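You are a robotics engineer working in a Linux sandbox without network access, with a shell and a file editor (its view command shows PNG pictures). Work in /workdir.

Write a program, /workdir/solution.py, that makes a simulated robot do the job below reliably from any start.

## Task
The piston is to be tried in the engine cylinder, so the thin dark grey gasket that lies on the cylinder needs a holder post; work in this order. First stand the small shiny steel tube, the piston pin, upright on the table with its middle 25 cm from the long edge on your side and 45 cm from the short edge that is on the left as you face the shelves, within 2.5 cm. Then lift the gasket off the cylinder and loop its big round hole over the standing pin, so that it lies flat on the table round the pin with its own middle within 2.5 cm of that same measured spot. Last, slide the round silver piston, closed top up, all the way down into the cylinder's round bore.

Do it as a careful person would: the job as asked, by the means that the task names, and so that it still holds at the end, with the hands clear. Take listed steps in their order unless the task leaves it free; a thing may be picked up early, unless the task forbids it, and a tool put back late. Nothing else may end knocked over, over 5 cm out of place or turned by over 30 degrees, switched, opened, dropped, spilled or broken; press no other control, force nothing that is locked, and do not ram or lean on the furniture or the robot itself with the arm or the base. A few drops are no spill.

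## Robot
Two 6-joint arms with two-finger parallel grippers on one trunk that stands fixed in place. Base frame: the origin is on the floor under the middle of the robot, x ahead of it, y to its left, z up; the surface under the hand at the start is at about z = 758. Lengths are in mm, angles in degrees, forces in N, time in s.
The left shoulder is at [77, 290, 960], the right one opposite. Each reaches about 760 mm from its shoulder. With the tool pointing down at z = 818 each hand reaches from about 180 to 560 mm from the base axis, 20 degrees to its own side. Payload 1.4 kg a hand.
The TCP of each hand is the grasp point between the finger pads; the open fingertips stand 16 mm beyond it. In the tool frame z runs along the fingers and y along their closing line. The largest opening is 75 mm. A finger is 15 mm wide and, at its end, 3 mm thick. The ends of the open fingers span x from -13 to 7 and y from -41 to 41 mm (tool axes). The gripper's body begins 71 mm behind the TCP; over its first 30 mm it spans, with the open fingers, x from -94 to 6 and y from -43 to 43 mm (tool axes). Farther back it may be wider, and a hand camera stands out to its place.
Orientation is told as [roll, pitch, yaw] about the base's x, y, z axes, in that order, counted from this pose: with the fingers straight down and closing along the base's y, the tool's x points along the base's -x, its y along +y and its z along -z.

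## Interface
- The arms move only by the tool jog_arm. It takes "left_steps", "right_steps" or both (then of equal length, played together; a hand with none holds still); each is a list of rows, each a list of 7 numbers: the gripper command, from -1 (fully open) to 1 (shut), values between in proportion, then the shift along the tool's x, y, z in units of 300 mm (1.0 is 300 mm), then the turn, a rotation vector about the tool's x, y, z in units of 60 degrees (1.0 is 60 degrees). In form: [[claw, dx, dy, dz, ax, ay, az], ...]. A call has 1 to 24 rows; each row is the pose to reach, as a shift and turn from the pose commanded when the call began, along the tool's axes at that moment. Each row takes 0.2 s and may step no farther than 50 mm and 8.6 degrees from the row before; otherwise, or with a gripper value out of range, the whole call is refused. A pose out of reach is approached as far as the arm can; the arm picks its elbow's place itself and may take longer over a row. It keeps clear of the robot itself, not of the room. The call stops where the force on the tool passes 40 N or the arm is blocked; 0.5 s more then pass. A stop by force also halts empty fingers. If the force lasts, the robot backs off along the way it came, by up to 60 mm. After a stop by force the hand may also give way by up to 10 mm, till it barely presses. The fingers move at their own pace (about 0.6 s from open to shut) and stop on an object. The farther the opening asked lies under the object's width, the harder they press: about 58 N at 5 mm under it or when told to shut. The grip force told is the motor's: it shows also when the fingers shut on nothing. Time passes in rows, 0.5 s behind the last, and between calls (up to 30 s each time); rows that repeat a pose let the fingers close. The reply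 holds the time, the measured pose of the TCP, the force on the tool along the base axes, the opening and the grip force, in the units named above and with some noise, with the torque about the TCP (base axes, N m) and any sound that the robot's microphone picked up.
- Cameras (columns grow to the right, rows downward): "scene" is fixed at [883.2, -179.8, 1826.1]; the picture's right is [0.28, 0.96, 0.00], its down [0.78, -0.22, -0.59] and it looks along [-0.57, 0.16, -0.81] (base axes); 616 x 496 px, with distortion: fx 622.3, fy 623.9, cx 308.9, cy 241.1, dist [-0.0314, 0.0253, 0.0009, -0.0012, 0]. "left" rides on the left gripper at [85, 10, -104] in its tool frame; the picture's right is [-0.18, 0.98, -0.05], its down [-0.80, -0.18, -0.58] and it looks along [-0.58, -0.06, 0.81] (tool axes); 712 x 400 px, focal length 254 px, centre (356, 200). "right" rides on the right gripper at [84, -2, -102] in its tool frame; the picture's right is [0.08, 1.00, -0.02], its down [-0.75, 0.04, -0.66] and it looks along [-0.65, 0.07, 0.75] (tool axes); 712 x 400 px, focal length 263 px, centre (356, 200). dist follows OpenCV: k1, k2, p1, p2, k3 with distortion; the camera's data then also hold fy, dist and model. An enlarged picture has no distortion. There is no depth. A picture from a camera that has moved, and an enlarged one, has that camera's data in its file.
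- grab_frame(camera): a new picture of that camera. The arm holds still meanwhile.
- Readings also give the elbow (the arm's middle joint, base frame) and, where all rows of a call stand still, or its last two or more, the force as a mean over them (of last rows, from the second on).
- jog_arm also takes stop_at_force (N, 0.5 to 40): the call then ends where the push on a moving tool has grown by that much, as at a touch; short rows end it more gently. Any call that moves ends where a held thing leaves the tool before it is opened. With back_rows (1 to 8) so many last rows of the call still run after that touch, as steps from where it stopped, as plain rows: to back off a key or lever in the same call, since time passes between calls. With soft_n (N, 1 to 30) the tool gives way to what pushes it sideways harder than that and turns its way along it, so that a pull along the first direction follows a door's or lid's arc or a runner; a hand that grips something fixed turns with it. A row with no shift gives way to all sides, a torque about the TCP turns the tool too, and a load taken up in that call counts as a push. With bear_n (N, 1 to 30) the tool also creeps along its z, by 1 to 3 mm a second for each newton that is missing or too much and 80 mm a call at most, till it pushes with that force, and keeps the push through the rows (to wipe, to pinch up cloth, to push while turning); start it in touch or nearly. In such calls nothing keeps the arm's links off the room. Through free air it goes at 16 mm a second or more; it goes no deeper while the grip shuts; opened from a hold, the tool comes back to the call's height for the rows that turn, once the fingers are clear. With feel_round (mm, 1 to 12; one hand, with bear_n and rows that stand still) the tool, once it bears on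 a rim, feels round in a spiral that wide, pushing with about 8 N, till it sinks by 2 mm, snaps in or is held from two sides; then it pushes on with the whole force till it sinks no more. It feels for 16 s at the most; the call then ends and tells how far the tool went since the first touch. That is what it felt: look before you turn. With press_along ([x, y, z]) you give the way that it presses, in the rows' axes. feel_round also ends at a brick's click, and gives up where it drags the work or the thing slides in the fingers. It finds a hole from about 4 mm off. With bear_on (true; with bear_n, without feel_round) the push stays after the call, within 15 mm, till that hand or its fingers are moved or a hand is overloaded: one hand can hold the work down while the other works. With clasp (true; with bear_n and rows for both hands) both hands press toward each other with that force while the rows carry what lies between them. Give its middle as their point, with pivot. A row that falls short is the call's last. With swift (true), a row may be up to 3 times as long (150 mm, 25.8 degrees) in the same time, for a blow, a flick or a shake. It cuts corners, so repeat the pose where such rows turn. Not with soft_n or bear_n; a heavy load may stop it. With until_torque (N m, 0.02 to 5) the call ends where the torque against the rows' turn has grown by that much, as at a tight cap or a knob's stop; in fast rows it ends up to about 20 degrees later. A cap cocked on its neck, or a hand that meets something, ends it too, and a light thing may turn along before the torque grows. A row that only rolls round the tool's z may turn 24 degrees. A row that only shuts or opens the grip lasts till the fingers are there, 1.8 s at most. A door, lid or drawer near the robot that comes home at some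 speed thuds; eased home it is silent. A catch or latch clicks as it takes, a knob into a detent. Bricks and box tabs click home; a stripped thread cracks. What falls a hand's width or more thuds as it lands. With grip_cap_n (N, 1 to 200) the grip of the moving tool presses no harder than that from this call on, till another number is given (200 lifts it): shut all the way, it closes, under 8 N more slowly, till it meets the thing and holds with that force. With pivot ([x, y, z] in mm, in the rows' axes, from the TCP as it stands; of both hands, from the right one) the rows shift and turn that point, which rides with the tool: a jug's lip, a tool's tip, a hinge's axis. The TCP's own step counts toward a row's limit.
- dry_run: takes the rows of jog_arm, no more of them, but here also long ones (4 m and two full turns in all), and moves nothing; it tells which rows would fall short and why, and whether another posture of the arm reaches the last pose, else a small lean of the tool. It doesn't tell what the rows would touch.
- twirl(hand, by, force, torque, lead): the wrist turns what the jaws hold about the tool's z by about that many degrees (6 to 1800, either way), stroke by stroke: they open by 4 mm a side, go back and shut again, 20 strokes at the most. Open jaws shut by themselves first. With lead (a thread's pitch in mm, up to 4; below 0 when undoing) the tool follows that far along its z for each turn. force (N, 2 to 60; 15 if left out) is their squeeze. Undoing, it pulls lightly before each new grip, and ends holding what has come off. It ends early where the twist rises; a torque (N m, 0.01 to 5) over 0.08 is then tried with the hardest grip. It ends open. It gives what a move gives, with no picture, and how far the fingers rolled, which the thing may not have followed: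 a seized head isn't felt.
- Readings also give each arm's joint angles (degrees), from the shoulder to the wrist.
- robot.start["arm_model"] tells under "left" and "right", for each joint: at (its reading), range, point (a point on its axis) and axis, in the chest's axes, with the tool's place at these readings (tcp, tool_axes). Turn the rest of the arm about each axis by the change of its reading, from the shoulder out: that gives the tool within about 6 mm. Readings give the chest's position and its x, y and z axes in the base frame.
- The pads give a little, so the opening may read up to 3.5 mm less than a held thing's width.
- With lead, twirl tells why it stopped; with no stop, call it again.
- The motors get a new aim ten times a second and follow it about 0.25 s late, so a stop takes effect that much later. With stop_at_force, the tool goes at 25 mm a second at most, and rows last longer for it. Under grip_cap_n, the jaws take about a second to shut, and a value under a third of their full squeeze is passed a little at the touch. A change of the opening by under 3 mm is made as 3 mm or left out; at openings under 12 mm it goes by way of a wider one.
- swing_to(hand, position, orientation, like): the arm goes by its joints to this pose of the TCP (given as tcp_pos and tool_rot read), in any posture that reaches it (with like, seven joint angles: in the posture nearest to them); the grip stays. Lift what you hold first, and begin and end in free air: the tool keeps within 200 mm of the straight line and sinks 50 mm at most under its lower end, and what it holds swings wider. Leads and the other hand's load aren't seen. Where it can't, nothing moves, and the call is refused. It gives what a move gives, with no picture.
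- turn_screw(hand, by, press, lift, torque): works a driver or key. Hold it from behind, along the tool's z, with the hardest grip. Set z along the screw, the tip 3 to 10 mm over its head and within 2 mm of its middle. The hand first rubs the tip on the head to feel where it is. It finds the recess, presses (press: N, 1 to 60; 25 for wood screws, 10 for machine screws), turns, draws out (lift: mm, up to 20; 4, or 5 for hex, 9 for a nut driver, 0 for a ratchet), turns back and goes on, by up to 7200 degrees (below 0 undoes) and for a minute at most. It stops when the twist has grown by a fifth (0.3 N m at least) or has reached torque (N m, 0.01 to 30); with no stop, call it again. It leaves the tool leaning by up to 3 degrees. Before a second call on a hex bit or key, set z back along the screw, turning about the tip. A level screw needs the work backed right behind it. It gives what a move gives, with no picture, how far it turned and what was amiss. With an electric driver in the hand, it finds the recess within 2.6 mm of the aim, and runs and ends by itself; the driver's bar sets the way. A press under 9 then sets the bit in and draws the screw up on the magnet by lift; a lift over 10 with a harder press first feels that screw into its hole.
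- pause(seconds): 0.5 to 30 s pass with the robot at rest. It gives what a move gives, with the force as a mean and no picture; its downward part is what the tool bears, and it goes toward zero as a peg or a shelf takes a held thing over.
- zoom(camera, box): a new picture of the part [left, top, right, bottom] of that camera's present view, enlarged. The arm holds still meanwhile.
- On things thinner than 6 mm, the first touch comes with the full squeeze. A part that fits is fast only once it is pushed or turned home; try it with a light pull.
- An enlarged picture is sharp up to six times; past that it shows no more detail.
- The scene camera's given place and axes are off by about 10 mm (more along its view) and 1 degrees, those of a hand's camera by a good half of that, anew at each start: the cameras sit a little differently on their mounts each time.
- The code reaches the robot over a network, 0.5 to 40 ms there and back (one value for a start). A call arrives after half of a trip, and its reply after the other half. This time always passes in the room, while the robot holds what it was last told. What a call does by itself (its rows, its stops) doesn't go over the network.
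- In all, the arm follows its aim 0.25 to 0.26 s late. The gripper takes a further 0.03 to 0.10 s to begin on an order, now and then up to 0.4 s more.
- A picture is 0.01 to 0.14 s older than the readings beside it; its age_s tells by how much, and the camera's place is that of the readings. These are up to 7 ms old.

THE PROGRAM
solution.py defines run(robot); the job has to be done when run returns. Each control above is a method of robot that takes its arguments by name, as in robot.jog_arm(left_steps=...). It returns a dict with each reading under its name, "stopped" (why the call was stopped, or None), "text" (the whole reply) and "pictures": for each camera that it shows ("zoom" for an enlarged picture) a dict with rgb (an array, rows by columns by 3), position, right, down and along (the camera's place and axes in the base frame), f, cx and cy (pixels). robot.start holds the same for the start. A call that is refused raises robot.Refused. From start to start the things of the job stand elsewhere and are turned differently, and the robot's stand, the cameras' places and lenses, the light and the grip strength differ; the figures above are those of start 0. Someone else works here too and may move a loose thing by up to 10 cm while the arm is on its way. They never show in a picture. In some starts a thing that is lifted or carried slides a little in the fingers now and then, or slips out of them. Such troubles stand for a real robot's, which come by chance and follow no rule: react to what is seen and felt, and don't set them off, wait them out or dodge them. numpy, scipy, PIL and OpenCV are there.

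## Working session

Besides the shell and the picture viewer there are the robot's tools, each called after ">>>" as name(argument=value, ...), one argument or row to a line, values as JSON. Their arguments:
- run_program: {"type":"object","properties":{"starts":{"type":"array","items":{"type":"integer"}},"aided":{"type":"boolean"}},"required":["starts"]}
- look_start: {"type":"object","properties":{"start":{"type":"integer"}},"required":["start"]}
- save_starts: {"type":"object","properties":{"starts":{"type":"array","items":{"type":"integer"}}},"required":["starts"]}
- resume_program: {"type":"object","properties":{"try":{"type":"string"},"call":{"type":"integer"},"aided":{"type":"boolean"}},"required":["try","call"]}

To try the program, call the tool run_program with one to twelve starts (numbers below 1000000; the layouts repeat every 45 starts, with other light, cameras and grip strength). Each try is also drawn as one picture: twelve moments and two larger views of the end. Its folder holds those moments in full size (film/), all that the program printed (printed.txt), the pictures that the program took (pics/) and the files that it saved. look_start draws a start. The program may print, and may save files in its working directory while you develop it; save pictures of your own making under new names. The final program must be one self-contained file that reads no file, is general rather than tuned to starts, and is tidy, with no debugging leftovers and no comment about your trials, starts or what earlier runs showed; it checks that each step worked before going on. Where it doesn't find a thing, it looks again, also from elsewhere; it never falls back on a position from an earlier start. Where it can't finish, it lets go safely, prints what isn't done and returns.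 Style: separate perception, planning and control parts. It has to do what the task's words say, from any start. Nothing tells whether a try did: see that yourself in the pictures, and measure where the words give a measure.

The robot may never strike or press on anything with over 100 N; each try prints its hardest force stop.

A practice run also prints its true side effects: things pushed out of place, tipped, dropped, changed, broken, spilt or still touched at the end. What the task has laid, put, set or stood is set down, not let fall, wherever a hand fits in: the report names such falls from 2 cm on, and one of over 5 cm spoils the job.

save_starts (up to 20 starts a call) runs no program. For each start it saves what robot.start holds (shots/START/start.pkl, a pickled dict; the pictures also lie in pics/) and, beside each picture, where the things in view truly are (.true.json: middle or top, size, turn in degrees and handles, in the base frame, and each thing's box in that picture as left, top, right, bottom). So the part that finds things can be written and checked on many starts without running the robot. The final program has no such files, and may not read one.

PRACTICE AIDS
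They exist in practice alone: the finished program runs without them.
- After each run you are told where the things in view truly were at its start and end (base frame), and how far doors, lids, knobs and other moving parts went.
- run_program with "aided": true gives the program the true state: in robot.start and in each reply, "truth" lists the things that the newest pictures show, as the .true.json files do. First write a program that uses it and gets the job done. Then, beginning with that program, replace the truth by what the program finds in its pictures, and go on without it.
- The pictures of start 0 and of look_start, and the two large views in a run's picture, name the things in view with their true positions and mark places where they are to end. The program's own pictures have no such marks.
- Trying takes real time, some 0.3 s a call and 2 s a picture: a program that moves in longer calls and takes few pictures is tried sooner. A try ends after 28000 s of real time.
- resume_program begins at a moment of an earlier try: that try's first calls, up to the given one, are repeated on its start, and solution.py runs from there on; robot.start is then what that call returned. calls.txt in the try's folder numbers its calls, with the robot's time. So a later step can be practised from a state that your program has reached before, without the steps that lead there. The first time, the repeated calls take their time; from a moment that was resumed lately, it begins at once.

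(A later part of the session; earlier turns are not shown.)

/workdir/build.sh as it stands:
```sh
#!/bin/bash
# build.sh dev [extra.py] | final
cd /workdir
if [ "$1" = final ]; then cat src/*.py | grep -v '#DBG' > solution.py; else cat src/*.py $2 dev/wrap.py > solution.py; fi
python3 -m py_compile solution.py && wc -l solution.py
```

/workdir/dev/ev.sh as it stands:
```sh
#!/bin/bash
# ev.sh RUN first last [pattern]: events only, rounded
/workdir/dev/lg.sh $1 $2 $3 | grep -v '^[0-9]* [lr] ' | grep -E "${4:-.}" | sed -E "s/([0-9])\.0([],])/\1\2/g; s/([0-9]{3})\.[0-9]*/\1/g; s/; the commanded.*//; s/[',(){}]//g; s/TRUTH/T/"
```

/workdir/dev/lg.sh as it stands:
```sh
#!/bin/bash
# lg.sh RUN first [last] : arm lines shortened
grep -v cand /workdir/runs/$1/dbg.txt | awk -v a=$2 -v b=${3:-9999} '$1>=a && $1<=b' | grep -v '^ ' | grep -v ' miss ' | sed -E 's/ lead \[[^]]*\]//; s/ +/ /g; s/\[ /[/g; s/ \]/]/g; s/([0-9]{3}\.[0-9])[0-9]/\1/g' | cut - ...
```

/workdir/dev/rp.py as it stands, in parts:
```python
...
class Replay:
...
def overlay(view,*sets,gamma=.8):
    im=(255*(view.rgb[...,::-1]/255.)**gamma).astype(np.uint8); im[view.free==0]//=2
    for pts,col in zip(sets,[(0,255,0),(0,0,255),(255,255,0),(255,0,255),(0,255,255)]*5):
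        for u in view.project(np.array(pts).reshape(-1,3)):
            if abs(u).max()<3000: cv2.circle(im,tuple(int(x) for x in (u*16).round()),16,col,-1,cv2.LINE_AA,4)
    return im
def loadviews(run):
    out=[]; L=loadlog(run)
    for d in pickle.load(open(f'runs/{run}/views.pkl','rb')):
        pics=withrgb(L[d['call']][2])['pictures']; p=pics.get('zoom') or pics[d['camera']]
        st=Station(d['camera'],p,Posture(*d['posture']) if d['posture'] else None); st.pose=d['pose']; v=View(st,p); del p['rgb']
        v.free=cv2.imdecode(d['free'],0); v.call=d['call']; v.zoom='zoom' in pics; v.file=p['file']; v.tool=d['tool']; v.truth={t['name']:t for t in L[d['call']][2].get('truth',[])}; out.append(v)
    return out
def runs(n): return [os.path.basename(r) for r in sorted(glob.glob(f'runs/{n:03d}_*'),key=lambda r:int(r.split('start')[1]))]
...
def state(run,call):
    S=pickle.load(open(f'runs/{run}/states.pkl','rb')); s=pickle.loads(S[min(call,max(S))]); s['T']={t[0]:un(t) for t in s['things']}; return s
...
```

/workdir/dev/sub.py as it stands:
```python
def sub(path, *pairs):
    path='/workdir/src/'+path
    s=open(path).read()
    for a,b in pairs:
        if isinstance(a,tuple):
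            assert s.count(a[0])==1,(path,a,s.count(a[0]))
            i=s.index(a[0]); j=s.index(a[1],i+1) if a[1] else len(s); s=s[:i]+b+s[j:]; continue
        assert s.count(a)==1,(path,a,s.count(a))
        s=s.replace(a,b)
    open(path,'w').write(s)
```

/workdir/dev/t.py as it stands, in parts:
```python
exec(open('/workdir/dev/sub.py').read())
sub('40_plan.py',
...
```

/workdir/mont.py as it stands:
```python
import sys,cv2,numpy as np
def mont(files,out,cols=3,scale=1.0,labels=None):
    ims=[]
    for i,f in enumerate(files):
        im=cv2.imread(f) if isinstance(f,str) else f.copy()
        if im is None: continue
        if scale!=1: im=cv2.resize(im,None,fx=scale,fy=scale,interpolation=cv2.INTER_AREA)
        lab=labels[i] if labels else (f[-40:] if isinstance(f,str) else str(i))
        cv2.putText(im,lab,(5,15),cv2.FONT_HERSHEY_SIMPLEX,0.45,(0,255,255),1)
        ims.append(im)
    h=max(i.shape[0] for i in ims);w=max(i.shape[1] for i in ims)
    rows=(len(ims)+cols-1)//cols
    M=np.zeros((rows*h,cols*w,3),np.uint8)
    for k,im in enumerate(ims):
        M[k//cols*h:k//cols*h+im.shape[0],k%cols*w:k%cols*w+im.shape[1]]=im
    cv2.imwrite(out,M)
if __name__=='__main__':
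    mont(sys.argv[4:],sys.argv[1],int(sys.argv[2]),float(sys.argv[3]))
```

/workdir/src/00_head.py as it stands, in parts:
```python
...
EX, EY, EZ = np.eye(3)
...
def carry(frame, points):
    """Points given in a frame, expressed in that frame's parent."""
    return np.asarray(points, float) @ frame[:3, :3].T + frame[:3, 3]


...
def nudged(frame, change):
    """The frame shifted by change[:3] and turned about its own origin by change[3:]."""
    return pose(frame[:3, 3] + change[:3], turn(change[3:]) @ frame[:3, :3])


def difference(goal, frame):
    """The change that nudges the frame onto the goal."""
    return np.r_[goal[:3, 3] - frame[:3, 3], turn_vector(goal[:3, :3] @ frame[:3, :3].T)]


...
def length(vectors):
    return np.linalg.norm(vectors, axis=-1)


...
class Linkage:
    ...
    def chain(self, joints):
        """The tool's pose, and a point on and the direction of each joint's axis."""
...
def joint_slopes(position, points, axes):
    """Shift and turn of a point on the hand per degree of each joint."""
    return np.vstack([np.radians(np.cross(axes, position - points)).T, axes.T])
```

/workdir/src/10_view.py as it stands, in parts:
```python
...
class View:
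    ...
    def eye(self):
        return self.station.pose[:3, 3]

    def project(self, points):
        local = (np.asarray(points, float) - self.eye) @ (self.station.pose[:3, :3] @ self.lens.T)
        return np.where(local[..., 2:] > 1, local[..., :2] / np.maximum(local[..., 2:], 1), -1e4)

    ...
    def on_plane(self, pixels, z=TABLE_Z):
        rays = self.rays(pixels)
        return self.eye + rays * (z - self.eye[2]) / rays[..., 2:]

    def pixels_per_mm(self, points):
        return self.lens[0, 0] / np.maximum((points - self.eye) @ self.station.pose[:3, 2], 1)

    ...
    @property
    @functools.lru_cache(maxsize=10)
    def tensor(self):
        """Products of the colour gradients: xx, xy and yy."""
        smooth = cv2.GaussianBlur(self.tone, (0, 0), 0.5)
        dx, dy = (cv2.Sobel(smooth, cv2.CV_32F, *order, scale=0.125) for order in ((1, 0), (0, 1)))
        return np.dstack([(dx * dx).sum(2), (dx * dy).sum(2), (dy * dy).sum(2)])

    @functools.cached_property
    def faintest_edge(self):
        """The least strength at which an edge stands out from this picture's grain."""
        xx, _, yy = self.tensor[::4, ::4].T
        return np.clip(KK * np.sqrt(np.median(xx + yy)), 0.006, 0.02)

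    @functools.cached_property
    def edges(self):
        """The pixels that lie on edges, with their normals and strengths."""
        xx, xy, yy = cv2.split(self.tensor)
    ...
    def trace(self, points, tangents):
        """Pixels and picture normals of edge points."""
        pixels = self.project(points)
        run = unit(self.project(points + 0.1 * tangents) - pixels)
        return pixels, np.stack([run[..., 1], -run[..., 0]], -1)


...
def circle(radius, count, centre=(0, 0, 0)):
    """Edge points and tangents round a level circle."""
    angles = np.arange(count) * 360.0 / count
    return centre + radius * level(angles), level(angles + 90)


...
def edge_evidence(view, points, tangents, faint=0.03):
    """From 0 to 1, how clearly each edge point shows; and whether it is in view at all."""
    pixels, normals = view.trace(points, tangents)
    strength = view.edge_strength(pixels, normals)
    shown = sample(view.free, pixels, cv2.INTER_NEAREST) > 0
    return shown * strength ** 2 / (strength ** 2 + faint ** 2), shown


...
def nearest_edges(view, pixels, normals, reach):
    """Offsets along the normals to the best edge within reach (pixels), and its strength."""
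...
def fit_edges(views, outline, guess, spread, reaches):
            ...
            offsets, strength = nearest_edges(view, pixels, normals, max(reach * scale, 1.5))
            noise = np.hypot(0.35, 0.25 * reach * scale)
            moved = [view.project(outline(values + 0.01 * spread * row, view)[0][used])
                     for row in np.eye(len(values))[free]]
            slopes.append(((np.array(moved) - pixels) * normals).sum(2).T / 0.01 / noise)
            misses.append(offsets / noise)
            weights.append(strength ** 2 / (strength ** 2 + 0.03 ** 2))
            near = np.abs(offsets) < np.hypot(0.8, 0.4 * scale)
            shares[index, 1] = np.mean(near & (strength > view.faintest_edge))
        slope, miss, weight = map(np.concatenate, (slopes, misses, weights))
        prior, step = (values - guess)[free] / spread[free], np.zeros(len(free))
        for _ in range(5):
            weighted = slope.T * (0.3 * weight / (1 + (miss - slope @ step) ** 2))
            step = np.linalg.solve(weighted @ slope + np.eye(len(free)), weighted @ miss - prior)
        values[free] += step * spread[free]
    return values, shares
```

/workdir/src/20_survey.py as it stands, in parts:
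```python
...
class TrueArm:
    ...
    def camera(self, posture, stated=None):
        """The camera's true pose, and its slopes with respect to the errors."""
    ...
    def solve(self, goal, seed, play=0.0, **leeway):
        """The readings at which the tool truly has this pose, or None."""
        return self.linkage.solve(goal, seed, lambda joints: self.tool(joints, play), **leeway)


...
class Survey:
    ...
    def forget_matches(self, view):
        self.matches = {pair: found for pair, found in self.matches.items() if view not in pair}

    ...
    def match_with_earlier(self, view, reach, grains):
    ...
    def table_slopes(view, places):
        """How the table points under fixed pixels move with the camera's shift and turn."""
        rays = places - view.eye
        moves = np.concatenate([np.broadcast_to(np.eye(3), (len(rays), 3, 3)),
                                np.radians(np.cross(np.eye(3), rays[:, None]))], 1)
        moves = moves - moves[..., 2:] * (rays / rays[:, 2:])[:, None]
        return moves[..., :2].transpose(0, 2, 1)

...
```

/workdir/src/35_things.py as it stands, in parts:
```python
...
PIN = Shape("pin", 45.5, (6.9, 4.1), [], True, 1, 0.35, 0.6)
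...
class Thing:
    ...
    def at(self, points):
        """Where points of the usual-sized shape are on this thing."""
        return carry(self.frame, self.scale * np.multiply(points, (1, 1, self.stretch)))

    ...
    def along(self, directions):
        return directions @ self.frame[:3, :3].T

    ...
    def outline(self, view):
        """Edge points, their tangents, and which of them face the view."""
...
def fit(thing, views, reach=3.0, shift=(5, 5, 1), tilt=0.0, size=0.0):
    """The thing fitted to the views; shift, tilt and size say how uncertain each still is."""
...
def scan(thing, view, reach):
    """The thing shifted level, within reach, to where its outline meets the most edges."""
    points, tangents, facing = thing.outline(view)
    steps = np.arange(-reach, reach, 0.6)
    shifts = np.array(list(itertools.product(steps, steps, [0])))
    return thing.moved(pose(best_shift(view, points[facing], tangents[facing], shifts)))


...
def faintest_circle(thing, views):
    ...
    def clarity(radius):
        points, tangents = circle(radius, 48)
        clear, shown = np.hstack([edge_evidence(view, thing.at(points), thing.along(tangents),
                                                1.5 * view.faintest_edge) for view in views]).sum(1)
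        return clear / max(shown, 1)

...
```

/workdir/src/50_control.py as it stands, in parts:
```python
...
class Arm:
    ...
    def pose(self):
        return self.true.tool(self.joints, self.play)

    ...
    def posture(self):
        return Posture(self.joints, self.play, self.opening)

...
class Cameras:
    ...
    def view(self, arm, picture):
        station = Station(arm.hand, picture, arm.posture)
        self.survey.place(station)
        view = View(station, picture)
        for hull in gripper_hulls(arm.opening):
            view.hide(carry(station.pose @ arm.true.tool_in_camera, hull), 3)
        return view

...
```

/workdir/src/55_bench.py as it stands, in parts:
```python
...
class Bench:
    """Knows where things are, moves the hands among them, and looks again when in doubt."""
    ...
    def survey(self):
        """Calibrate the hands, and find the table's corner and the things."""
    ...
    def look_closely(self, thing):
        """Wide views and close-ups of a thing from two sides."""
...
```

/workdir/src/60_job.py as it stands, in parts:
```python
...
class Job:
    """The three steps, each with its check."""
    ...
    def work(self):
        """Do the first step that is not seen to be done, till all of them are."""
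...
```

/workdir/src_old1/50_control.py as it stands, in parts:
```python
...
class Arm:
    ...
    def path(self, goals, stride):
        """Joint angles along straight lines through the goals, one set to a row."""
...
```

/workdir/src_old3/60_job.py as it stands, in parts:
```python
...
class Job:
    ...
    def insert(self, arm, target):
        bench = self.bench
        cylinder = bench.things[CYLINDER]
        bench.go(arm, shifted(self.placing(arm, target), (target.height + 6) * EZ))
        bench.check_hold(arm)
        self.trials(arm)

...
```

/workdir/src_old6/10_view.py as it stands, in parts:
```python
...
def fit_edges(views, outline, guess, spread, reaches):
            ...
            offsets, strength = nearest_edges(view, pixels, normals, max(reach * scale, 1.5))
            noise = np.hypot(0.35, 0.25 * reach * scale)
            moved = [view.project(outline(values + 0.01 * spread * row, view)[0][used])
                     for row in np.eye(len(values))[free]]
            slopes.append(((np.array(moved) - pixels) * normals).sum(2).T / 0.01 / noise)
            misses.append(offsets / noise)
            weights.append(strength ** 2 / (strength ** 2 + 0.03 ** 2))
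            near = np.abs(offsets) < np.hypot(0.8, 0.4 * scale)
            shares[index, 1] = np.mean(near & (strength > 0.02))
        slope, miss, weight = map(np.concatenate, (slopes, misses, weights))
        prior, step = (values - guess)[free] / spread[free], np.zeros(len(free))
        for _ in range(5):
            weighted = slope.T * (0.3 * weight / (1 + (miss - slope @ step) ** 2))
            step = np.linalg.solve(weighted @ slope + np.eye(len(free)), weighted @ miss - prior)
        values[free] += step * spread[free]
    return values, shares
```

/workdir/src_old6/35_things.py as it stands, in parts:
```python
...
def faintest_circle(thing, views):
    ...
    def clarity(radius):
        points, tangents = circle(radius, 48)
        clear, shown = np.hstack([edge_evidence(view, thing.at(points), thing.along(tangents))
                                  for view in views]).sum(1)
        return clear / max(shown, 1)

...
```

```bash
cd /workdir && cat > /tmp/a.py <<'E'
import sys; sys.path.insert(0,'/workdir/dev')
import rp
from rp import *
rp.KK=99
ims=[]
for run,c in (('037_start50',42),('037_start47',42)):
  V=loadviews(run); pin=state(run,c)['T']['pin']
  for v in [v for v in V if v.zoom][:2]:
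    t=fit(scan(pin,v,15),[v],3,(3,3,3),size=.04); print(t.scale,t.support,t.top,v.pixels_per_mm(t.top))
    p=t.top-15*EZ; u=v.project(p); s=v.pixels_per_mm(p)*25; k=320/s
    M=np.array([[k,0,160-k*u[0]],[0,k,320-k*u[1]]])
    im=cv2.warpAffine(v.rgb[...,::-1],M,(320,640),flags=cv2.INTER_CUBIC); im=(255*(im/255.)**.7).astype(np.uint8)
    P,T,F=t.outline(v); px,n=v.trace(P[F],T[F]); o,st=nearest_edges(v,px,n,3)
    for a,b,c_ in zip(px,o,st): cv2.circle(im,tuple((M@[*a,1]).round().astype(int).tolist()),2,(0,255,0) if c_>.02 else (0,0,255),-1)
    ims.append(im)
cv2.imwrite('v/a.png',np.hstack(ims))
E
python3 /tmp/a.py
```

```text
1.1333753868195875 0.9838709677419355 [640.37  24.56 810.05] 5.0494875847095955
1.1365064846734165 0.5 [626.46  18.33 811.57] 5.0028646670697015
1.0188407522983964 0.967741935483871 [591.97 266.05 804.2 ] 5.868939002198046
1.0197101925431369 1.0 [593.9  267.62 804.39] 5.815125470948187
```

View /workdir/v/a.png

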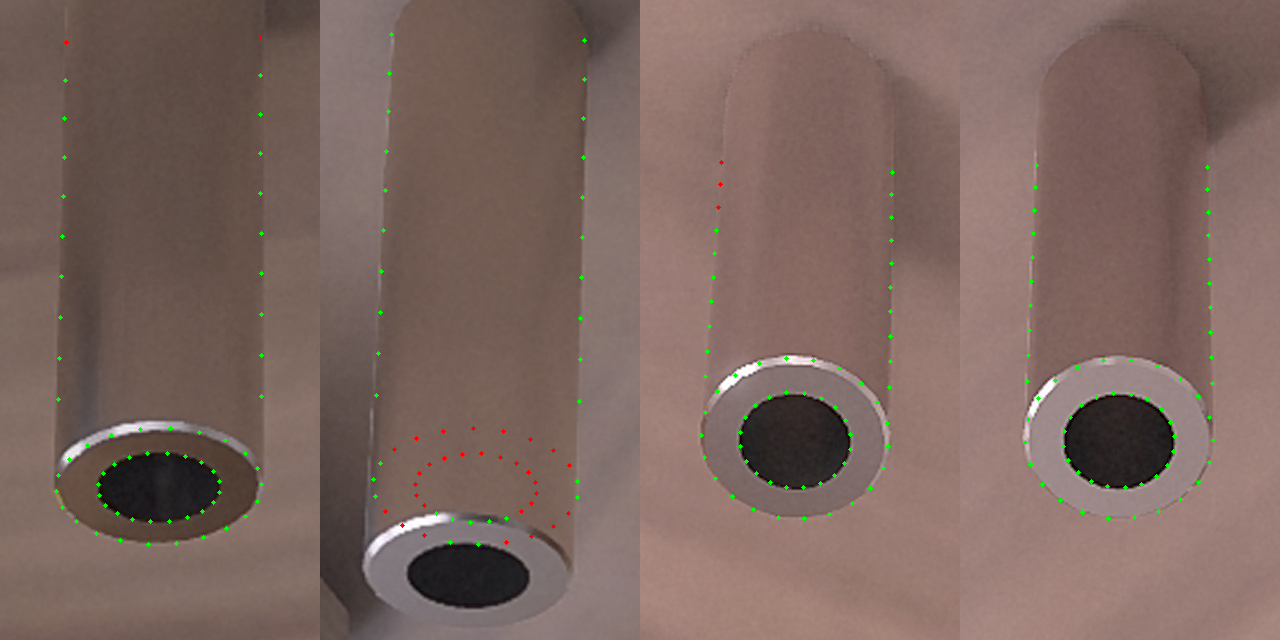

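```bash
cd /workdir && python3 - <<'E'
exec(open('dev/sub.py').read())
sub('10_view.py',
(('''    @functools.cached_property
    def faintest_edge(self):''','''    @functools.cached_property
    def edges'''),''),
('near & (strength > view.faintest_edge)','near & (strength > 0.02)'))
sub('35_things.py',
('edge_evidence(view, thing.at(points), thing.along(tangents),\n                                                1.5 * view.faintest_edge) for view in views]).sum(1)','edge_evidence(view, thing.at(points), thing.along(tangents))\n                                  for view in views]).sum(1)'))
E
dev/lg.sh 037_start50 34 42; cat > /tmp/a.py <<'E'
import sys; sys.path.insert(0,'/workdir/dev')
from rp import *
r=Replay('037_start50'); b=Bench(r); b.survey(); S=b.cameras.survey
for a in b.arms: print(a.true.errors.reshape(4,6))
wide,close=b.look_closely(b.things[PIN])
print({k:v for k,v in S.stats.items() if k[1]>=16})
for a in b.arms: print(a.true.errors.reshape(4,6))
ims=[]
for w,v in zip(wide,close):
    print(v.station.camera,v.station.posture.joints,v.station.own_error,v.eye)
    t=fit(scan(b.things[PIN],v,40),[v],3,(3,3,1),size=.04); print(t.top,t.support,t.scale)
    ims+=[overlay(x,*[t.outline(x)[0] for t in b.things.values()]) for x in (w,v)]
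mont(ims,'v/a.png',2,.9)
E
python3 /tmp/a.py
```

```text
34 table -89.5 808.3 658.3
35 r 88.3 [231.4 -481.0 1004.9] F [-1.9 2.7 -2.9] w 75.0 0.1 
36 l 93.7 [547.6 98.72 905.2] F [-3.3 1.1 -0.4] w 75.0 0.0 
37 l 95.7 [602.1 30.86 889.0] F [-8.3 3.4 -1.1] w 75.0 0.0 
40 l 99.5 [621.8 58.57 889.8] F [0.5 -0.6 0.8] w 75.0 0.2 
42 MEASURE pin [640.7 24.6 809.8] [-0.7 0.18 -0.57] 0.01 1.13 0.59 0.48 tilted 0.42 0.58
[[-1.13  1.89 -2.65  0.17 -0.97 -0.62]
 [-0.    0.33 -0.3  -3.27 -2.01 -1.  ]
 [ 0.    0.03  0.03  0.43  0.76 -0.  ]
 [-3.13 -3.77 -4.64  0.22  0.13  0.16]]
[[ 1.13 -1.89 -7.16  0.1  -1.43 -1.27]
 [-0.   -0.    0.15 -0.84 -1.29  1.11]
 [ 0.    0.06  0.07  0.28  0.71  0.  ]
 [-1.94 -0.54 -3.7   0.02 -0.18  0.08]]
{(5, 16): (22, np.int64(22)), (14, 16): (13, np.int64(12)), (4, 16): (26, np.int64(25)), (11, 16): (5, np.int64(5))}
[[-1.14  1.83 -2.77  0.17 -0.93 -0.61]
 [ 0.    0.25 -0.36 -3.25 -2.01 -1.  ]
 [ 0.    0.03  0.04  0.41  0.81 -0.  ]
 [-3.12 -3.76 -4.49  0.22  0.15  0.16]]
[[ 1.14 -1.83 -7.27  0.1  -1.44 -1.27]
 [-0.    0.01  0.15 -0.84 -1.29  1.11]
 [ 0.    0.06  0.07  0.28  0.71  0.  ]
 [-1.96 -0.54 -3.73  0.02 -0.18  0.08]]
left [ 28.75  53.68  50.33  41.06 105.27  18.33] [ 0.29  0.06 -0.16 -0.07  0.01  0.05] [465.67  57.06 925.6 ]
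[640.17  24.72 810.21] 0.967741935483871 1.1305822764271682
left [ 17.38  67.84  22.28  60.51  66.   -33.21] [0. 0. 0. 0. 0. 0.] [559.21 183.03 925.79]
[630.7    7.03 811.95] 0.8709677419354839 1.172701255527034
```

View /workdir/v/a.png

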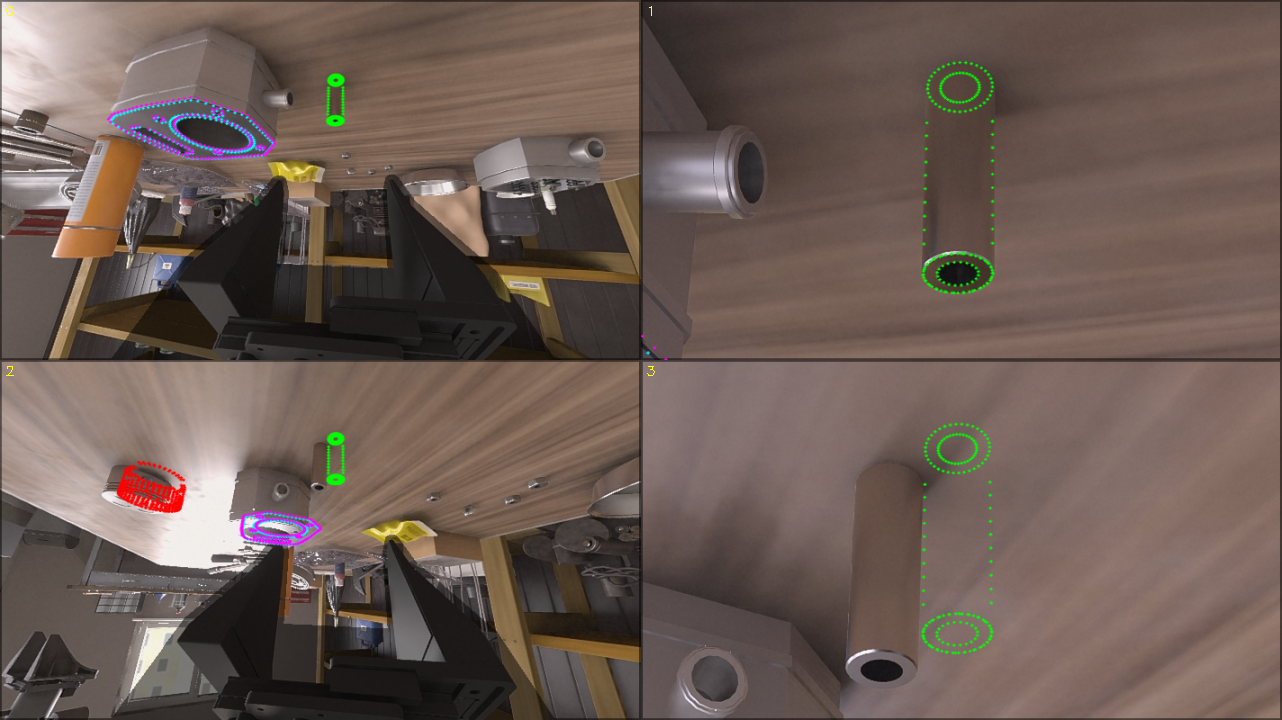

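```bash
cd /workdir && cat > /tmp/a.py <<'E'
import sys; sys.path.insert(0,'/workdir/dev')
from rp import *
r=Replay('037_start50'); b=Bench(r); b.survey(); S=b.cameras.survey
print({k:(v[0],int(v[1])) for k,v in S.stats.items()})
add=S.add; S.add=lambda v,rough: add(v,True)
wide,close=b.look_closely(b.things[PIN])
print({k:(v[0],int(v[1])) for k,v in S.stats.items() if k[1]>=16})
for a in b.arms: print(a.true.errors.reshape(4,6))
for v in S.views:
    st=v.station; ta=S.arms[st.camera]
    tool, points, axes = ta.linkage.chain(st.posture.joints)
    centres = np.vstack([points[1:], carry(tool, (-44, 0, -90))])
    torques = np.array([np.cross(ta.LINK_WEIGHTS[i:] @ (centres[i:] - points[i]), -EZ) @ axes[i] for i in range(6)]) / 1000
    print(st.camera[0],st.posture.joints.round(),torques[1:5],st.own_error,difference(st.stated,tool@ta.stated_mount).round(1))
for w,v in zip(wide,close):
    t=fit(scan(b.things[PIN],v,40),[v],3,(3,3,1),size=.04); print(t.top,t.support,t.scale)
print(r.L[40][2]['left_joint angles'],r.L[41][2].get('left_joint angles'))
E
python3 /tmp/a.py
```

```text
{(0, 1): (79, 79), (1, 2): (81, 81), (0, 2): (55, 55), (0, 3): (80, 80), (1, 3): (80, 79), (2, 3): (56, 54), (3, 4): (54, 52), (2, 4): (47, 47), (1, 4): (59, 58), (0, 4): (20, 20), (4, 5): (36, 33), (3, 5): (10, 9), (4, 6): (28, 26), (3, 6): (47, 47), (0, 6): (58, 55), (1, 6): (37, 37), (2, 6): (6, 6), (6, 7): (53, 52), (0, 7): (46, 43), (4, 7): (16, 13), (3, 7): (24, 22), (5, 7): (7, 5), (1, 7): (8, 8), (0, 8): (82, 79), (7, 8): (31, 29), (3, 8): (48, 48), (6, 8): (23, 23), (1, 8): (36, 36), (2, 8): (25, 25), (7, 9): (59, 55), (6, 9): (43, 43), (8, 9): (36, 36), (0, 9): (58, 53), (3, 9): (19, 19), (9, 10): (73, 70), (6, 10): (40, 35), (7, 10): (39, 36), (8, 10): (44, 41), (0, 10): (72, 68), (3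, 10): (34, 34), (6, 11): (46, 43), (10, 11): (52, 47), (7, 11): (42, 40), (0, 11): (70, 64), (9, 11): (65, 60), (8, 11): (46, 46), (7, 12): (43, 39), (8, 12): (30, 29), (10, 12): (51, 51), (6, 12): (40, 38), (11, 12): (46, 42), (9, 12): (54, 52), (7, 13): (57, 56), (12, 13): (46, 43), (11, 13): (58, 57), (6, 13): (42, 41), (10, 13): (45, 44), (8, 13): (32, 31), (5, 14): (10, 7), (4, 14): (24, 21), (13, 14): (23, 17), (6, 14): (17, 17), (3, 14): (30, 28), (7, 14): (11, 10), (11, 15): (40, 37), (13, 15): (30, 28), (6, 15): (24, 24), (7, 15): (23, 21), (5, 15): (5, 4), (14, 15): (16, 15)}
{(5, 16): (22, 22), (14, 16): (13, 13), (4, 16): (27, 27), (11, 16): (6, 5), (16, 17): (15, 14), (5, 17): (23, 23), (15, 17): (7, 6), (14, 17): (7, 7), (13, 17): (10, 8), (12, 17): (7, 7)}
[[ -0.67  -2.39  -2.09  -0.01  -0.9    0.02]
 [ -0.    -0.91   4.51  -6.16  -1.8   -1.26]
 [  0.     0.09  -0.19   0.41   1.97  -0.  ]
 [ -3.16  -4.67 -11.32   0.29   0.09   0.24]]
[[  0.67   2.39 -15.93  -0.03  -1.25  -0.95]
 [  0.     0.     0.29  -0.9   -1.35   1.22]
 [  0.     0.03   0.06   0.37   0.8    0.  ]
 [ -3.17  -0.51  -7.72   0.03  -0.15   0.08]]
l [10. 11. 92. 77. 90. 10.] [ 6.95  5.34  0.17 -0.  ] [ 1.53  0.3  -0.35  0.14  0.16 -0.02] [-0.2  0.1  0.1  0.1  0.   0. ]
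l [-17.  24.  69.  82.  91.  18.] [ 8.99  5.37  0.29 -0.01] [-1.11 -1.02 -0.36  0.05 -0.09 -0.26] [-0.2 -0.  -0.1 -0.   0.  -0. ]
l [-26.  22.  79.  83.  92.  59.] [ 8.46  5.21  0.05 -0.02] [-1.07 -0.25  0.08  0.02 -0.04 -0.14] [-0.2  0.1  0.1 -0.1 -0.  -0. ]
l [  4.   7. 104.  58.  88.  60.] [6.7  5.59 0.46 0.02] [ 2.37  0.4   0.44 -0.15  0.17 -0.23] [-0.1  0.4  0.3 -0.   0.   0. ]
l [ 7. 40. 63. 56. 99. 16.] [11.54  5.84  0.67 -0.07] [-0.78 -0.21  1.36 -0.14 -0.16 -0.22] [-0.3  0.2  0.2  0.1  0.   0. ]
l [20. 44. 59. 40. 88. -3.] [12.33  6.19  1.02  0.01] [-0.38 -1.02  1.41 -0.11 -0.12 -0.18] [-0.2  0.3  0.1  0.1 -0.   0. ]
l [24. 38. 67. 66. 79. 15.] [11.02  5.57  0.4   0.09] [-1.16 -0.14  0.21  0.02  0.1  -0.07] [-0.   0.3  0.1  0.1 -0.   0. ]
l [ 43.  33.  71.  76.  88. -36.] [10.11  5.34  0.17  0.02] [-2.35 -0.53 -0.6   0.02  0.15 -0.06] [ 0.3 -0.1  0.3  0.1 -0.1  0. ]
l [33. 32. 80. 82. 91.  4.] [ 9.6   4.92 -0.2  -0.01] [-0.47 -0.54 -0.79 -0.03 -0.27 -0.13] [-0.   0.6  0.3 -0.   0.   0. ]
r [21. 14. 88. 77. 90. 21.] [7.45 5.34 0.18 0.  ] [ 1.1   0.38 -0.34 -0.02 -0.02 -0.08] [ 0.1  0.4  0.1 -0.  -0.  -0. ]
r [33. 29. 83. 75. 85. 45.] [ 9.35  5.09 -0.02  0.05] [-0.29 -0.43  0.75  0.09 -0.11  0.05] [ 0.1  0.3 -0.1 -0.   0.  -0. ]
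r [34. 42. 57. 74. 77. 12.] [11.37  5.49  0.34  0.11] [ 0.08 -0.65 -0.21 -0.07 -0.05 -0.2 ] [-0.3 -0.   0.2 -0.  -0.   0. ]
r [ 38.  32.  66.  83.  90. -49.] [ 9.89  5.27  0.12 -0.  ] [ 0.24 -1.24 -0.62  0.01  0.03 -0.25] [-0.2  0.3 -0.  -0.1 -0.1  0. ]
r [ 35.  32.  71.  59.  90. -36.] [10.5   5.76  0.59 -0.  ] [-0.11  1.43  0.41 -0.1  -0.12  0.08] [ 0.1 -0.  -0.   0.   0.   0.1]
r [24. 47. 51. 48. 89. -3.] [12.58  6.11  0.97  0.  ] [ 0.02  0.39  0.15 -0.01 -0.03  0.08] [ 0.   0.4  0.1 -0.   0.  -0. ]
r [ 20.  42.  58.  69. 104.  13.] [11.54  5.59  0.43 -0.12] [-1.05  0.13 -0.15 -0.01  0.22  0.21] [0.4 0.  0.  0.  0.  0.1]
l [ 29.  54.  50.  41. 105.  18.] [13.27  6.14  0.97 -0.11] [-0.33  0.71  1.26 -0.03 -0.26  0.06] [-0.2  0.2  0.4  0.1 -0.  -0. ]
l [ 17.  68.  22.  61.  66. -33.] [14.06  5.87  0.84  0.19] [ 3.76  2.29 -2.65  0.1   0.55  0.92] [ 0.4  0.1  0.1  0.1 -0.1  0. ]
[632.87  29.33 809.17] 0.967741935483871 1.1051745872209096
[633.12  29.32 809.41] 0.9838709677419355 1.1105696814502406
[17.4, 67.9, 0.0, 22.2, 60.6, 66.0, -33.2] None
```

```bash
cd /workdir && cat > /tmp/a.py <<'E'
import sys; sys.path.insert(0,'/workdir/dev')
from rp import *
for run in runs(37): print(run,[a['errors'][[13,14,15,16]] for a in state(run,999)['arms']])
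r=Replay('037_start50'); b=Bench(r); b.survey(); S=b.cameras.survey
wide,close=b.look_closely(b.things[PIN])
v=wide[1]; p0=v.station.pose.copy()
for reach in (26,26,14,7,7):
    S.forget_matches(v); S.match_with_earlier(v,reach,{})
    for tol in (30,15,8,4,3) if reach>20 else (6,3,2):
        N=np.eye(6)*1e-3; g=np.zeros(6); n=[]
        for (a,c),(f,s,w) in S.matches.items():
            if c is not v: continue
            pl=a.on_plane(f); miss=(w@(pl-c.on_plane(s))[:,:2,None])[...,0]; sl=w@-S.table_slopes(c,pl); tr=(1+(miss**2).sum(1)/tol**2)**-.5
            sl=(sl*tr[:,None,None]).reshape(-1,6); N+=sl.T@sl; g+=sl.T@(miss*tr[:,None]).ravel(); n.append((len(miss),int((length(miss)<4).sum())))
        v.station.pose=nudged(v.station.pose,-np.linalg.solve(N,g))
    d=difference(v.station.pose,p0); tool,pts,ax=b.arms[0].linkage.chain(v.station.posture.joints)
    print(n,d,np.linalg.solve(joint_slopes(p0[:3,3],pts,ax),d))
t=fit(scan(b.things[PIN],close[1],40),close[1:],3,(3,3,1),size=.04); print(t.top,t.support,t.scale)
print(joint_slopes(p0[:3,3],pts,ax).T, pts)
print(r.L[40][2]); print({k:x for k,x in r.L[41][2]['pictures']['left'].items() if k!='rgb'})
print([(t['name'],t.get('centre'),t.get('size')) for n,k,d in r.L[:42] for t in d.get('truth',[]) if 'spark' in t['name']][:1])
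E
python3 /tmp/a.py | cut -c1-700
```

```text
037_start4 [array([ 0.04, -0.04,  0.46,  0.43]), array([0.03, 0.04, 0.35, 1.21])]
037_start20 [array([ 0.05, -0.04,  0.49,  0.4 ]), array([0.07, 0.04, 0.33, 0.93])]
037_start21 [array([ 0.03, -0.06,  0.52,  0.74]), array([0.05, 0.03, 0.27, 0.81])]
037_start22 [array([ 0.05, -0.02,  0.51,  0.59]), array([ 0.05, -0.26,  0.57,  1.35])]
037_start23 [array([ 0.04, -0.07,  0.45,  0.72]), array([0.06, 0.03, 0.23, 1.27])]
037_start24 [array([ 0.03, -0.03,  0.48,  1.06]), array([0.05, 0.04, 0.26, 0.95])]
037_start25 [array([ 0.04, -0.03,  0.4 ,  0.61]), array([0.04, 0.02, 0.33, 1.44])]
037_start26 [array([ 0.03, -0.08,  0.43,  0.56]), array([0.03, 0.03, 0.35, 1.06])]
037_start27 [array([ 0.03, -0.02,  0.47,  0.51]), array([0.05, 0.05, 0.38, 1.32])]
037_start28 [array([ 0.05, -0.  ,  0.41,  0.65]), array([0.05, 0.  , 0.32, 0.92])]
037_start47 [array([ 0.03, -0.03,  0.48,  0.72]), array([0.07, 0.03, 0.26, 1.07])]
037_start50 [array([0.11, 0.17, 0.33, 1.71]), array([0.07, 0.08, 0.25, 0.9 ])]
[(12, 10), (19, 16), (11, 7), (13, 9), (8, 6), (15, 12)] [12.44  6.93 -6.64  0.09  0.87  1.18] [ -1.2   16.92 -32.27  16.18  -0.16   0.07]
[(16, 14), (23, 21), (12, 9), (12, 9), (10, 9), (10, 6)] [12.49  7.5  -6.91  0.03  0.79  1.07] [ -1.26  16.23 -30.85  15.41  -0.28  -0.06]
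[(13, 12), (24, 21), (10, 9), (13, 10), (9, 8), (8, 5)] [12.39  7.84 -7.12 -0.02  0.74  1.03] [ -1.29  15.55 -29.44  14.64  -0.34  -0.13]
[(16, 16), (23, 23), (9, 9), (9, 8), (10, 8), (9, 8)] [12.38  7.34 -6.83  0.04  0.79  1.11] [ -1.24  16.16 -30.71  15.33  -0.24  -0.02]
[(16, 16), (23, 23), (9, 9), (11, 9), (10, 8), (10, 9)] [12.37  7.27 -6.78  0.05  0.8   1.13] [ -1.23  16.24 -30.89  15.42  -0.22   0.  ]
[640.87  25.38 810.34] 0.9838709677419355 1.1335507347246263
[[-2.05 -8.71 -0.    0.    0.   -1.  ]
 [-0.57  0.18 -8.58  0.3   0.95  0.  ]
 [-2.23  0.7  -4.31  0.3   0.95 -0.  ]
 [-3.22  1.01 -0.03  0.3   0.95  0.  ]
 [ 0.19  1.68  0.57  0.83 -0.26  0.49]
 [-1.81 -0.99 -0.05 -0.31  0.52  0.8 ]] [[  60.1   300.2   919.1 ]
 [  79.18  294.21  960.  ]
 [ 312.51  221.15 1059.52]
 [ 546.42  147.98 1119.08]
 [ 613.88  126.84 1073.98]
 [ 591.88  118.71 1026.48]]
{'stopped': None, 'time': 99.5, 'left_tcp_pos': [612.5, 79.5, 895.6], 'left_tool_rot': [-2.0, -37.2, -56.3], 'left_ft_force': [0.5, -0.6, 0.8], 'left_mean force': [0.7, -0.34, 0.19], 'left_torque': [0.02, 0.0, 0.04], 'left_width': 75.0, 'left_gripper_force': 0.2, 'left_joint angles': [17.4, 67.9, 0.0, 22.2, 60.6, 66.0, -33.2], 'left_elbow': [312.9, 220.9, 1058.8], 'right_tcp_pos': [230.3, -475.5, 1023.6], 'right_tool_rot': [-2.7, -8.6, -42.3], 'right_ft_force': [-1.2, 2.5, -3.6], 'right_mean force': [-1.58, 2.93, -2.59], 'right_torque': [-0.08, -0.01, -0.05], 'right_width': 75.0, 'right_gripper_force': 0.0, 'right_joint angles': [-43.9, -3.6, 0.0, 97.3, 77.6, 92.4, -1.6], 'right_elbow': [61.
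{'position': array([554.2, 194.2, 922.4]), 'right': array([ 0.9 ,  0.44, -0.06]), 'down': array([ 0.19, -0.27,  0.94]), 'along': array([ 0.4 , -0.86, -0.33]), 'f': 223.3, 'cx': 356.0, 'cy': 200.0, 'age_s': 0.045, 'file': 'runs/037_start50/pics/053_left.png'}
[('spark plug', [874.0, 364.0, 844.0], [19.0, 17.0, 59.0])]
```

```bash
cd /workdir && cat > dev/free.py <<'E'
import sys; sys.path.insert(0,'/workdir/dev')
from rp import *
def freepose(S,v):
    p0=v.station.pose.copy(); S.views.append(v)
    for reach in (26,7):
        S.forget_matches(v); S.match_with_earlier(v,reach,{})
        for tol in (30,15,8,4,3) if reach>20 else (6,3,2):
            N=np.diag([.01,.01,.01,1,1,1]); g=np.zeros(6); n=np.zeros(2,int)
            for (a,c),(f,s,w) in S.matches.items():
                if c is not v: continue
                pl=a.on_plane(f); miss=(w@(pl-c.on_plane(s))[:,:2,None])[...,0]; sl=w@-S.table_slopes(c,pl); tr=(1+(miss**2).sum(1)/tol**2)**-.5
                sl=(sl*tr[:,None,None]).reshape(-1,6); N+=sl.T@sl; g+=sl.T@(miss*tr[:,None]).ravel(); n+=len(miss),int((length(miss)<4).sum())
            v.station.pose=nudged(v.station.pose,-np.linalg.solve(N,g))
    d=difference(v.station.pose,p0); v.station.pose=p0; S.forget_matches(v); S.views.pop(); return d,n
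for name in sys.argv[1:]:
    r=Replay(name); job=Job(r); S=job.bench.cameras.survey; add=S.add
    def f(v,rough):
        if not rough:
            d,n=freepose(S,v); print(name,r.i,v.station.camera[0],v.station.posture.joints.round().astype(int),d.round(1),n,flush=True)
        add(v,rough)
    S.add=f
    try: job.work()
    except (AssertionError,IndexError) as e: print('div',e)
E
(python3 dev/free.py 037_start50 037_start4 > /tmp/o1 &  python3 dev/free.py 037_start24 037_start23 > /tmp/o2; wait); cat /tmp/o1 /tmp/o2
```

```text
037_start50 38 l [ 29  54  50  41 105  18] [ 0.5  0.1 -0.2 -0.1  0.   0.1] [68 66]
037_start50 41 l [ 17  68  22  61  66 -33] [12.4  7.3 -6.8  0.   0.8  1.1] [79 74]
037_start50 44 l [ 6  6 99 79 92  8] [ 0.1  0.5  0.3 -0.1 -0.   0. ] [487 473]
div (45, 'jog_arm', 'zoom')
037_start4 38 l [ 23  65  39  30 106  17] [ 0.1  0.6  0.1 -0.4  0.2 -0. ] [82 79]
037_start4 41 l [ 13  64  41  29  72 -13] [ 1.5  0.8 -1.5 -0.   0.  -0. ] [78 71]
037_start4 64 l [20 39 69 67 95 35] [-1.  -1.1  0.5  0.1 -0.  -0.3] [265 261]
037_start4 67 l [ 22  40  68  67  84 -32] [-0.3  0.1  0.3  0.2  0.1  0.3] [206 198]
037_start4 72 r [ 12  52  40  70  75 -37] [-0.6 -1.6 -0.4 -0.3 -0.2 -0.1] [171 155]
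037_start4 75 r [16 52 41 69 99 34] [-0.3 -1.2  0.1  0.   0.1 -0. ] [161 144]
037_start4 117 l [17 54 43 86 90 33] [-0.3  0.6 -0.4  0.1  0.  -0.1] [234 221]
037_start4 120 l [ 26  54  45  85  89 -29] [-0.3  0.4 -0.6 -0.   0.1  0.2] [222 211]
037_start4 123 l [18 57 50 77 89 32] [-0.8 -1.5 -0.2 -0.   0.1 -0.3] [242 225]
037_start4 126 l [ 26  56  51  76  89 -29] [-0.1  0.8  0.1 -0.1  0.   0.2] [245 233]
037_start4 132 r [ 40  51  49  78  87 -32] [ 0.6 -1.6  0.4  0.  -0.1 -0.2] [236 217]
037_start4 135 r [32 52 50 77 86 29] [-0.8  1.1 -0.  -0.   0.2  0.3] [172 153]
037_start4 138 r [ 12  53  39  71  75 -37] [-0.1  0.4  0.1 -0.2 -0.1 -0.1] [161 144]
037_start4 141 r [16 52 41 69 99 34] [ 0.2 -1.6  0.3  0.1  0.  -0.2] [176 165]
037_start4 175 l [17 55 43 86 89 32] [-0.4  0.4 -0.1 -0.1 -0.  -0.2] [343 321]
037_start4 178 l [ 25  54  45  84  89 -29] [ 0.2  0.6 -0.2  0.2  0.1  0.3] [346 338]
037_start4 181 l [17 57 50 76 89 33] [-0.4 -0.5  0.1  0.1  0.  -0.2] [307 286]
037_start4 184 l [ 26  57  50  77  89 -29] [ 0.1 -0.3 -0.1  0.   0.   0.2] [344 336]
037_start4 190 r [ 14  55  29  75  81 -19] [-0.5 -0.8 -0.8 -0.1  0.1 -0.1] [215 191]
037_start4 193 r [17 55 30 74 93 16] [ 0.  -0.7 -0.1 -0.   0.  -0. ] [297 264]
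037_start24 36 r [ 26  57  39  61  72 -39] [ 0.1 -1.5  0.8 -0.4 -0.3 -0.2] [202 193]
037_start24 39 r [ 35  58  39  62 109  33] [ 0.4 -0.2 -0.1 -0.   0.1 -0.2] [160 148]
037_start24 66 l [19 49 53 72 93 33] [-0.9 -1.4  0.2 -0.2 -0.1 -0.2] [225 212]
037_start24 69 l [ 20  49  51  73  82 -34] [0.4 1.5 0.5 0.1 0.  0.2] [183 177]
037_start24 75 r [ 13  57  35  61  81 -21] [ 0.5 -1.1  0.  -0.1  0.  -0.2] [70 62]
037_start24 78 r [ 18  56  37  61 100  14] [-0.5 -0.9  0.3  0.1  0.1 -0. ] [108  89]
037_start24 119 l [18 51 47 75 93 33] [ 0.7  0.6 -0.6  0.   0.   0.2] [270 253]
037_start24 122 l [ 21  52  47  75  82 -34] [0.  0.6 0.4 0.  0.  0.1] [209 188]
037_start24 125 l [19 51 57 65 93 33] [-0.9 -0.8  0.4 -0.1  0.  -0.2] [240 218]
037_start24 128 l [ 21  52  57  65  82 -34] [-0.4  0.3  0.1  0.1  0.   0.1] [210 193]
037_start24 134 r [ 36  19 102  61  90 -33] [ 1.6 -2.4  4.4  0.3  0.6  0.1] [69 63]
037_start24 137 r [ 25  20 101  61  90  26] [-0.   0.4 -0.1  0.   0.1  0.1] [227 220]
037_start24 140 r [ 14  56  36  61  81 -21] [-0.2  1.2  0.2 -0.1  0.   0.1] [101  88]
037_start24 143 r [ 18  57  35  61 100  14] [-0.1 -0.4  0.2  0.   0.2 -0. ] [141 134]
Setback: the piston is not where it was.
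037_start24 154 l [18 51 48 75 94 33] [ 0.1 -0.1 -0.1  0.  -0.1  0.1] [400 377]
037_start24 157 l [ 21  51  48  75  82 -34] [ 0.5  0.8  0.3 -0.   0.   0.1] [267 254]
037_start24 160 l [19 52 57 65 93 33] [-0.9 -0.9 -0.2 -0.1  0.1 -0.3] [308 290]
037_start24 163 l [ 21  52  56  65  82 -33] [-0.3  1.1  0.   0.   0.   0.2] [282 271]
037_start24 169 r [ 37  20 101  62  91 -32] [ 0.2 -0.5  0.1  0.  -0.  -0.1] [178 148]
037_start24 172 r [ 25  20 101  62  90  26] [-0.6  1.   0.   0.   0.1  0.2] [286 271]
037_start24 175 r [ 25  16 107  60  90 -32] [ 0.4  0.4  1.4 -0.2  0.2 -0.1] [106  99]
037_start24 178 r [ 12  16 107  60  90  25] [-0.4  0.6 -0.5 -0.1 -0.   0.2] [210 203]
037_start24 181 r [ 14  58  32  62  81 -21] [ 2.  -0.8 -1.3 -0.   0.1  0. ] [126 100]
037_start24 184 r [ 18  59  31  63 100  14] [ 1.4 -0.9 -1.  -0.   0.1 -0.1] [154 144]
037_start24 215 l [18 51 48 74 94 34] [ 0.3  0.2 -0.   0.1 -0.1  0. ] [339 314]
037_start24 218 l [ 21  51  48  74  82 -34] [ 0.3  0.3 -0.1  0.  -0.1  0. ] [290 277]
037_start24 221 l [19 52 57 65 93 33] [-0.3  0.1 -0.2 -0.1  0.1 -0.1] [269 246]
037_start24 224 l [ 21  52  56  65  82 -33] [-0.1  0.9 -0.   0.   0.1  0.2] [238 230]
037_start24 230 r [ 10  47  53  51  65 -39] [ 13.  -10.8  26.5  -2.7   3.5  -0.3] [51 15]
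037_start24 233 r [ 26  47  52  51 117  33] [-0.4  0.9 -0.1 -0.  -0.1 -0.2] [84 77]
037_start23 38 l [ 13  55  47  38 105  14] [ 0.8  2.8  0.7 -0.5 -0.  -0. ] [74 60]
037_start23 41 l [  6  55  49  36  78 -20] [ 0.7  2.2  1.2 -0.1  0.2 -0.2] [81 68]
037_start23 66 l [ 2 39 68 72 91 27] [-0.3 -1.1  0.3 -0.  -0.1 -0.2] [237 217]
037_start23 69 l [ 11  39  68  71  91 -34] [-0.5  1.3 -0.5 -0.1  0.1  0.2] [129 118]
037_start23 74 r [ 29  59  26  78  79 -34] [ 0.5 -1.   0.  -0.1 -0.3 -0.1] [159 143]
037_start23 77 r [ 33  59  26  78 103  36] [ 0.3  0.1 -0.3  0.2 -0.  -0. ] [133 129]
037_start23 118 l [ 3 40 67 72 91 27] [-0.4 -1.3  0.2  0.1 -0.1 -0.3] [262 250]
037_start23 121 l [ 12  40  67  72  91 -34] [-0.1  1.3 -0.9 -0.   0.1  0.3] [163 142]
037_start23 124 l [ 2 43 73 64 91 27] [-0.7  0.1 -0.6 -0.1  0.2 -0.1] [255 246]
037_start23 127 l [ 11  43  73  63  91 -33] [-0.1  0.1 -0.7 -0.1  0.   0.2] [145 133]
037_start23 130 l [25 38 73 69 91 27] [ 0.3  1.2 -0.3 -0.2  0.  -0.1] [66 57]
037_start23 133 l [ 34  37  74  69  91 -33] [-0.4 -0.3 -0.2  0.  -0.   0.1] [132 123]
037_start23 138 r [ 29  61  22  80  79 -35] [ 0.4 -1.9 -0.6 -0.1 -0.  -0.3] [167 158]
037_start23 141 r [ 33  60  24  79 103  36] [-0.1  0.3  0.  -0.   0.1  0. ] [198 191]
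037_start23 173 l [ 2 41 66 73 91 27] [ 0.2  0.8 -0.   0.  -0.   0. ] [309 296]
037_start23 176 l [ 12  40  66  72  91 -33] [ 0.1 -0.2 -0.4  0.1  0.   0.1] [240 236]
037_start23 179 l [ 2 43 73 64 91 27] [-0.1  0.3 -0.2 -0.1  0.1 -0.1] [265 265]
037_start23 182 l [ 11  42  74  63  91 -33] [0.2 0.  0.1 0.1 0.1 0.1] [181 177]
037_start23 187 r [ 28  43  53  59  72 -35] [ 0.6  0.3  0.1 -0.  -0.  -0. ] [210 200]
037_start23 190 r [ 38  43  53  60 109  37] [ 0.6  0.5 -0.  -0.  -0.  -0.1] [231 224]
```

```bash
cd /workdir && dev/ev.sh 037_start24 226 240; python3 dev/resume.py 037_start50 40 'robot.zoom(camera="scene",box=[250,100,616,396]); j0=arm.joints.copy(); bench.cameras.look(arm)
    for d in ([0,-4,0,0,0,0],[0,-4,0,0,4,0],[0,-4,0,0,8,0],[0,-4,0,0,16,0],[0,-4,0,0,0,0],[0,-8,8,0,0,0],[0,-12,16,0,0,0],[0,-12,16,0,0,20],[0,0,0,0,0,0]):
        arm.follow(list(np.linspace(arm.joints,j0+d,6))); bench.cameras.look(arm)'
```

```text
234 MEASURE cylinder [629 -120 830] [-5. -3.22 -1.16] -86.28 1.07 0.92 0.84 tilted 0.43 0.88
234 BORE [-0.96 -0.45 0.53] 0.43 0.75
234 UNDONE []
236 real 712 cpu 57.0
2378 solution.py
```

>>> resume_program(
  try="037_start50",
  call=40,
)

```text
start 50: the program ran to its end; ended at 119 s after 20 calls; force stops 0; side effects: none; picture: runs/038_start50/film.png
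truly, at the start (base frame, mm): wrist pin middle [633.0, 35.0, 786.0], turned -96.0 degrees; folding table top top [665.0, -264.0, 761.0], turned -89.0 degrees; steel head gasket middle [607.0, -97.0, 832.0], turned -89.0 degrees; piston middle [433.0, -142.0, 781.0], turned 64.0 degrees; engine cylinder middle [607.0, -84.0, 796.0], turned -89.0 degrees
truly, at the end (base frame, mm): wrist pin middle [633.0, 35.0, 786.0], turned -96.0 degrees; folding table top top [665.0, -264.0, 761.0], turned -89.0 degrees; steel head gasket middle [607.0, -97.0, 832.0], turned -89.0 degrees; piston middle [433.0, -142.0, 781.0], turned 64.0 degrees; engine cylinder middle [607.0, -84.0, 796.0], turned -89.0 degrees; head nut middle [827.0, 25.0, 765.0], turned -80.0 degrees; head nut middle [908.0, 112.0, 765.0], turned -8.0 degrees; head nut middle [910.0, 28.0, 769.0], turned -92.0 degrees; roller weight pack middle [877.0, -95.0, 777.0]; head nut middle [935.0, 75.0, 765.0], turned -26.0 degrees; nut dish middle [978.0, 210.0, 781.0], turned -52.0 degrees
```

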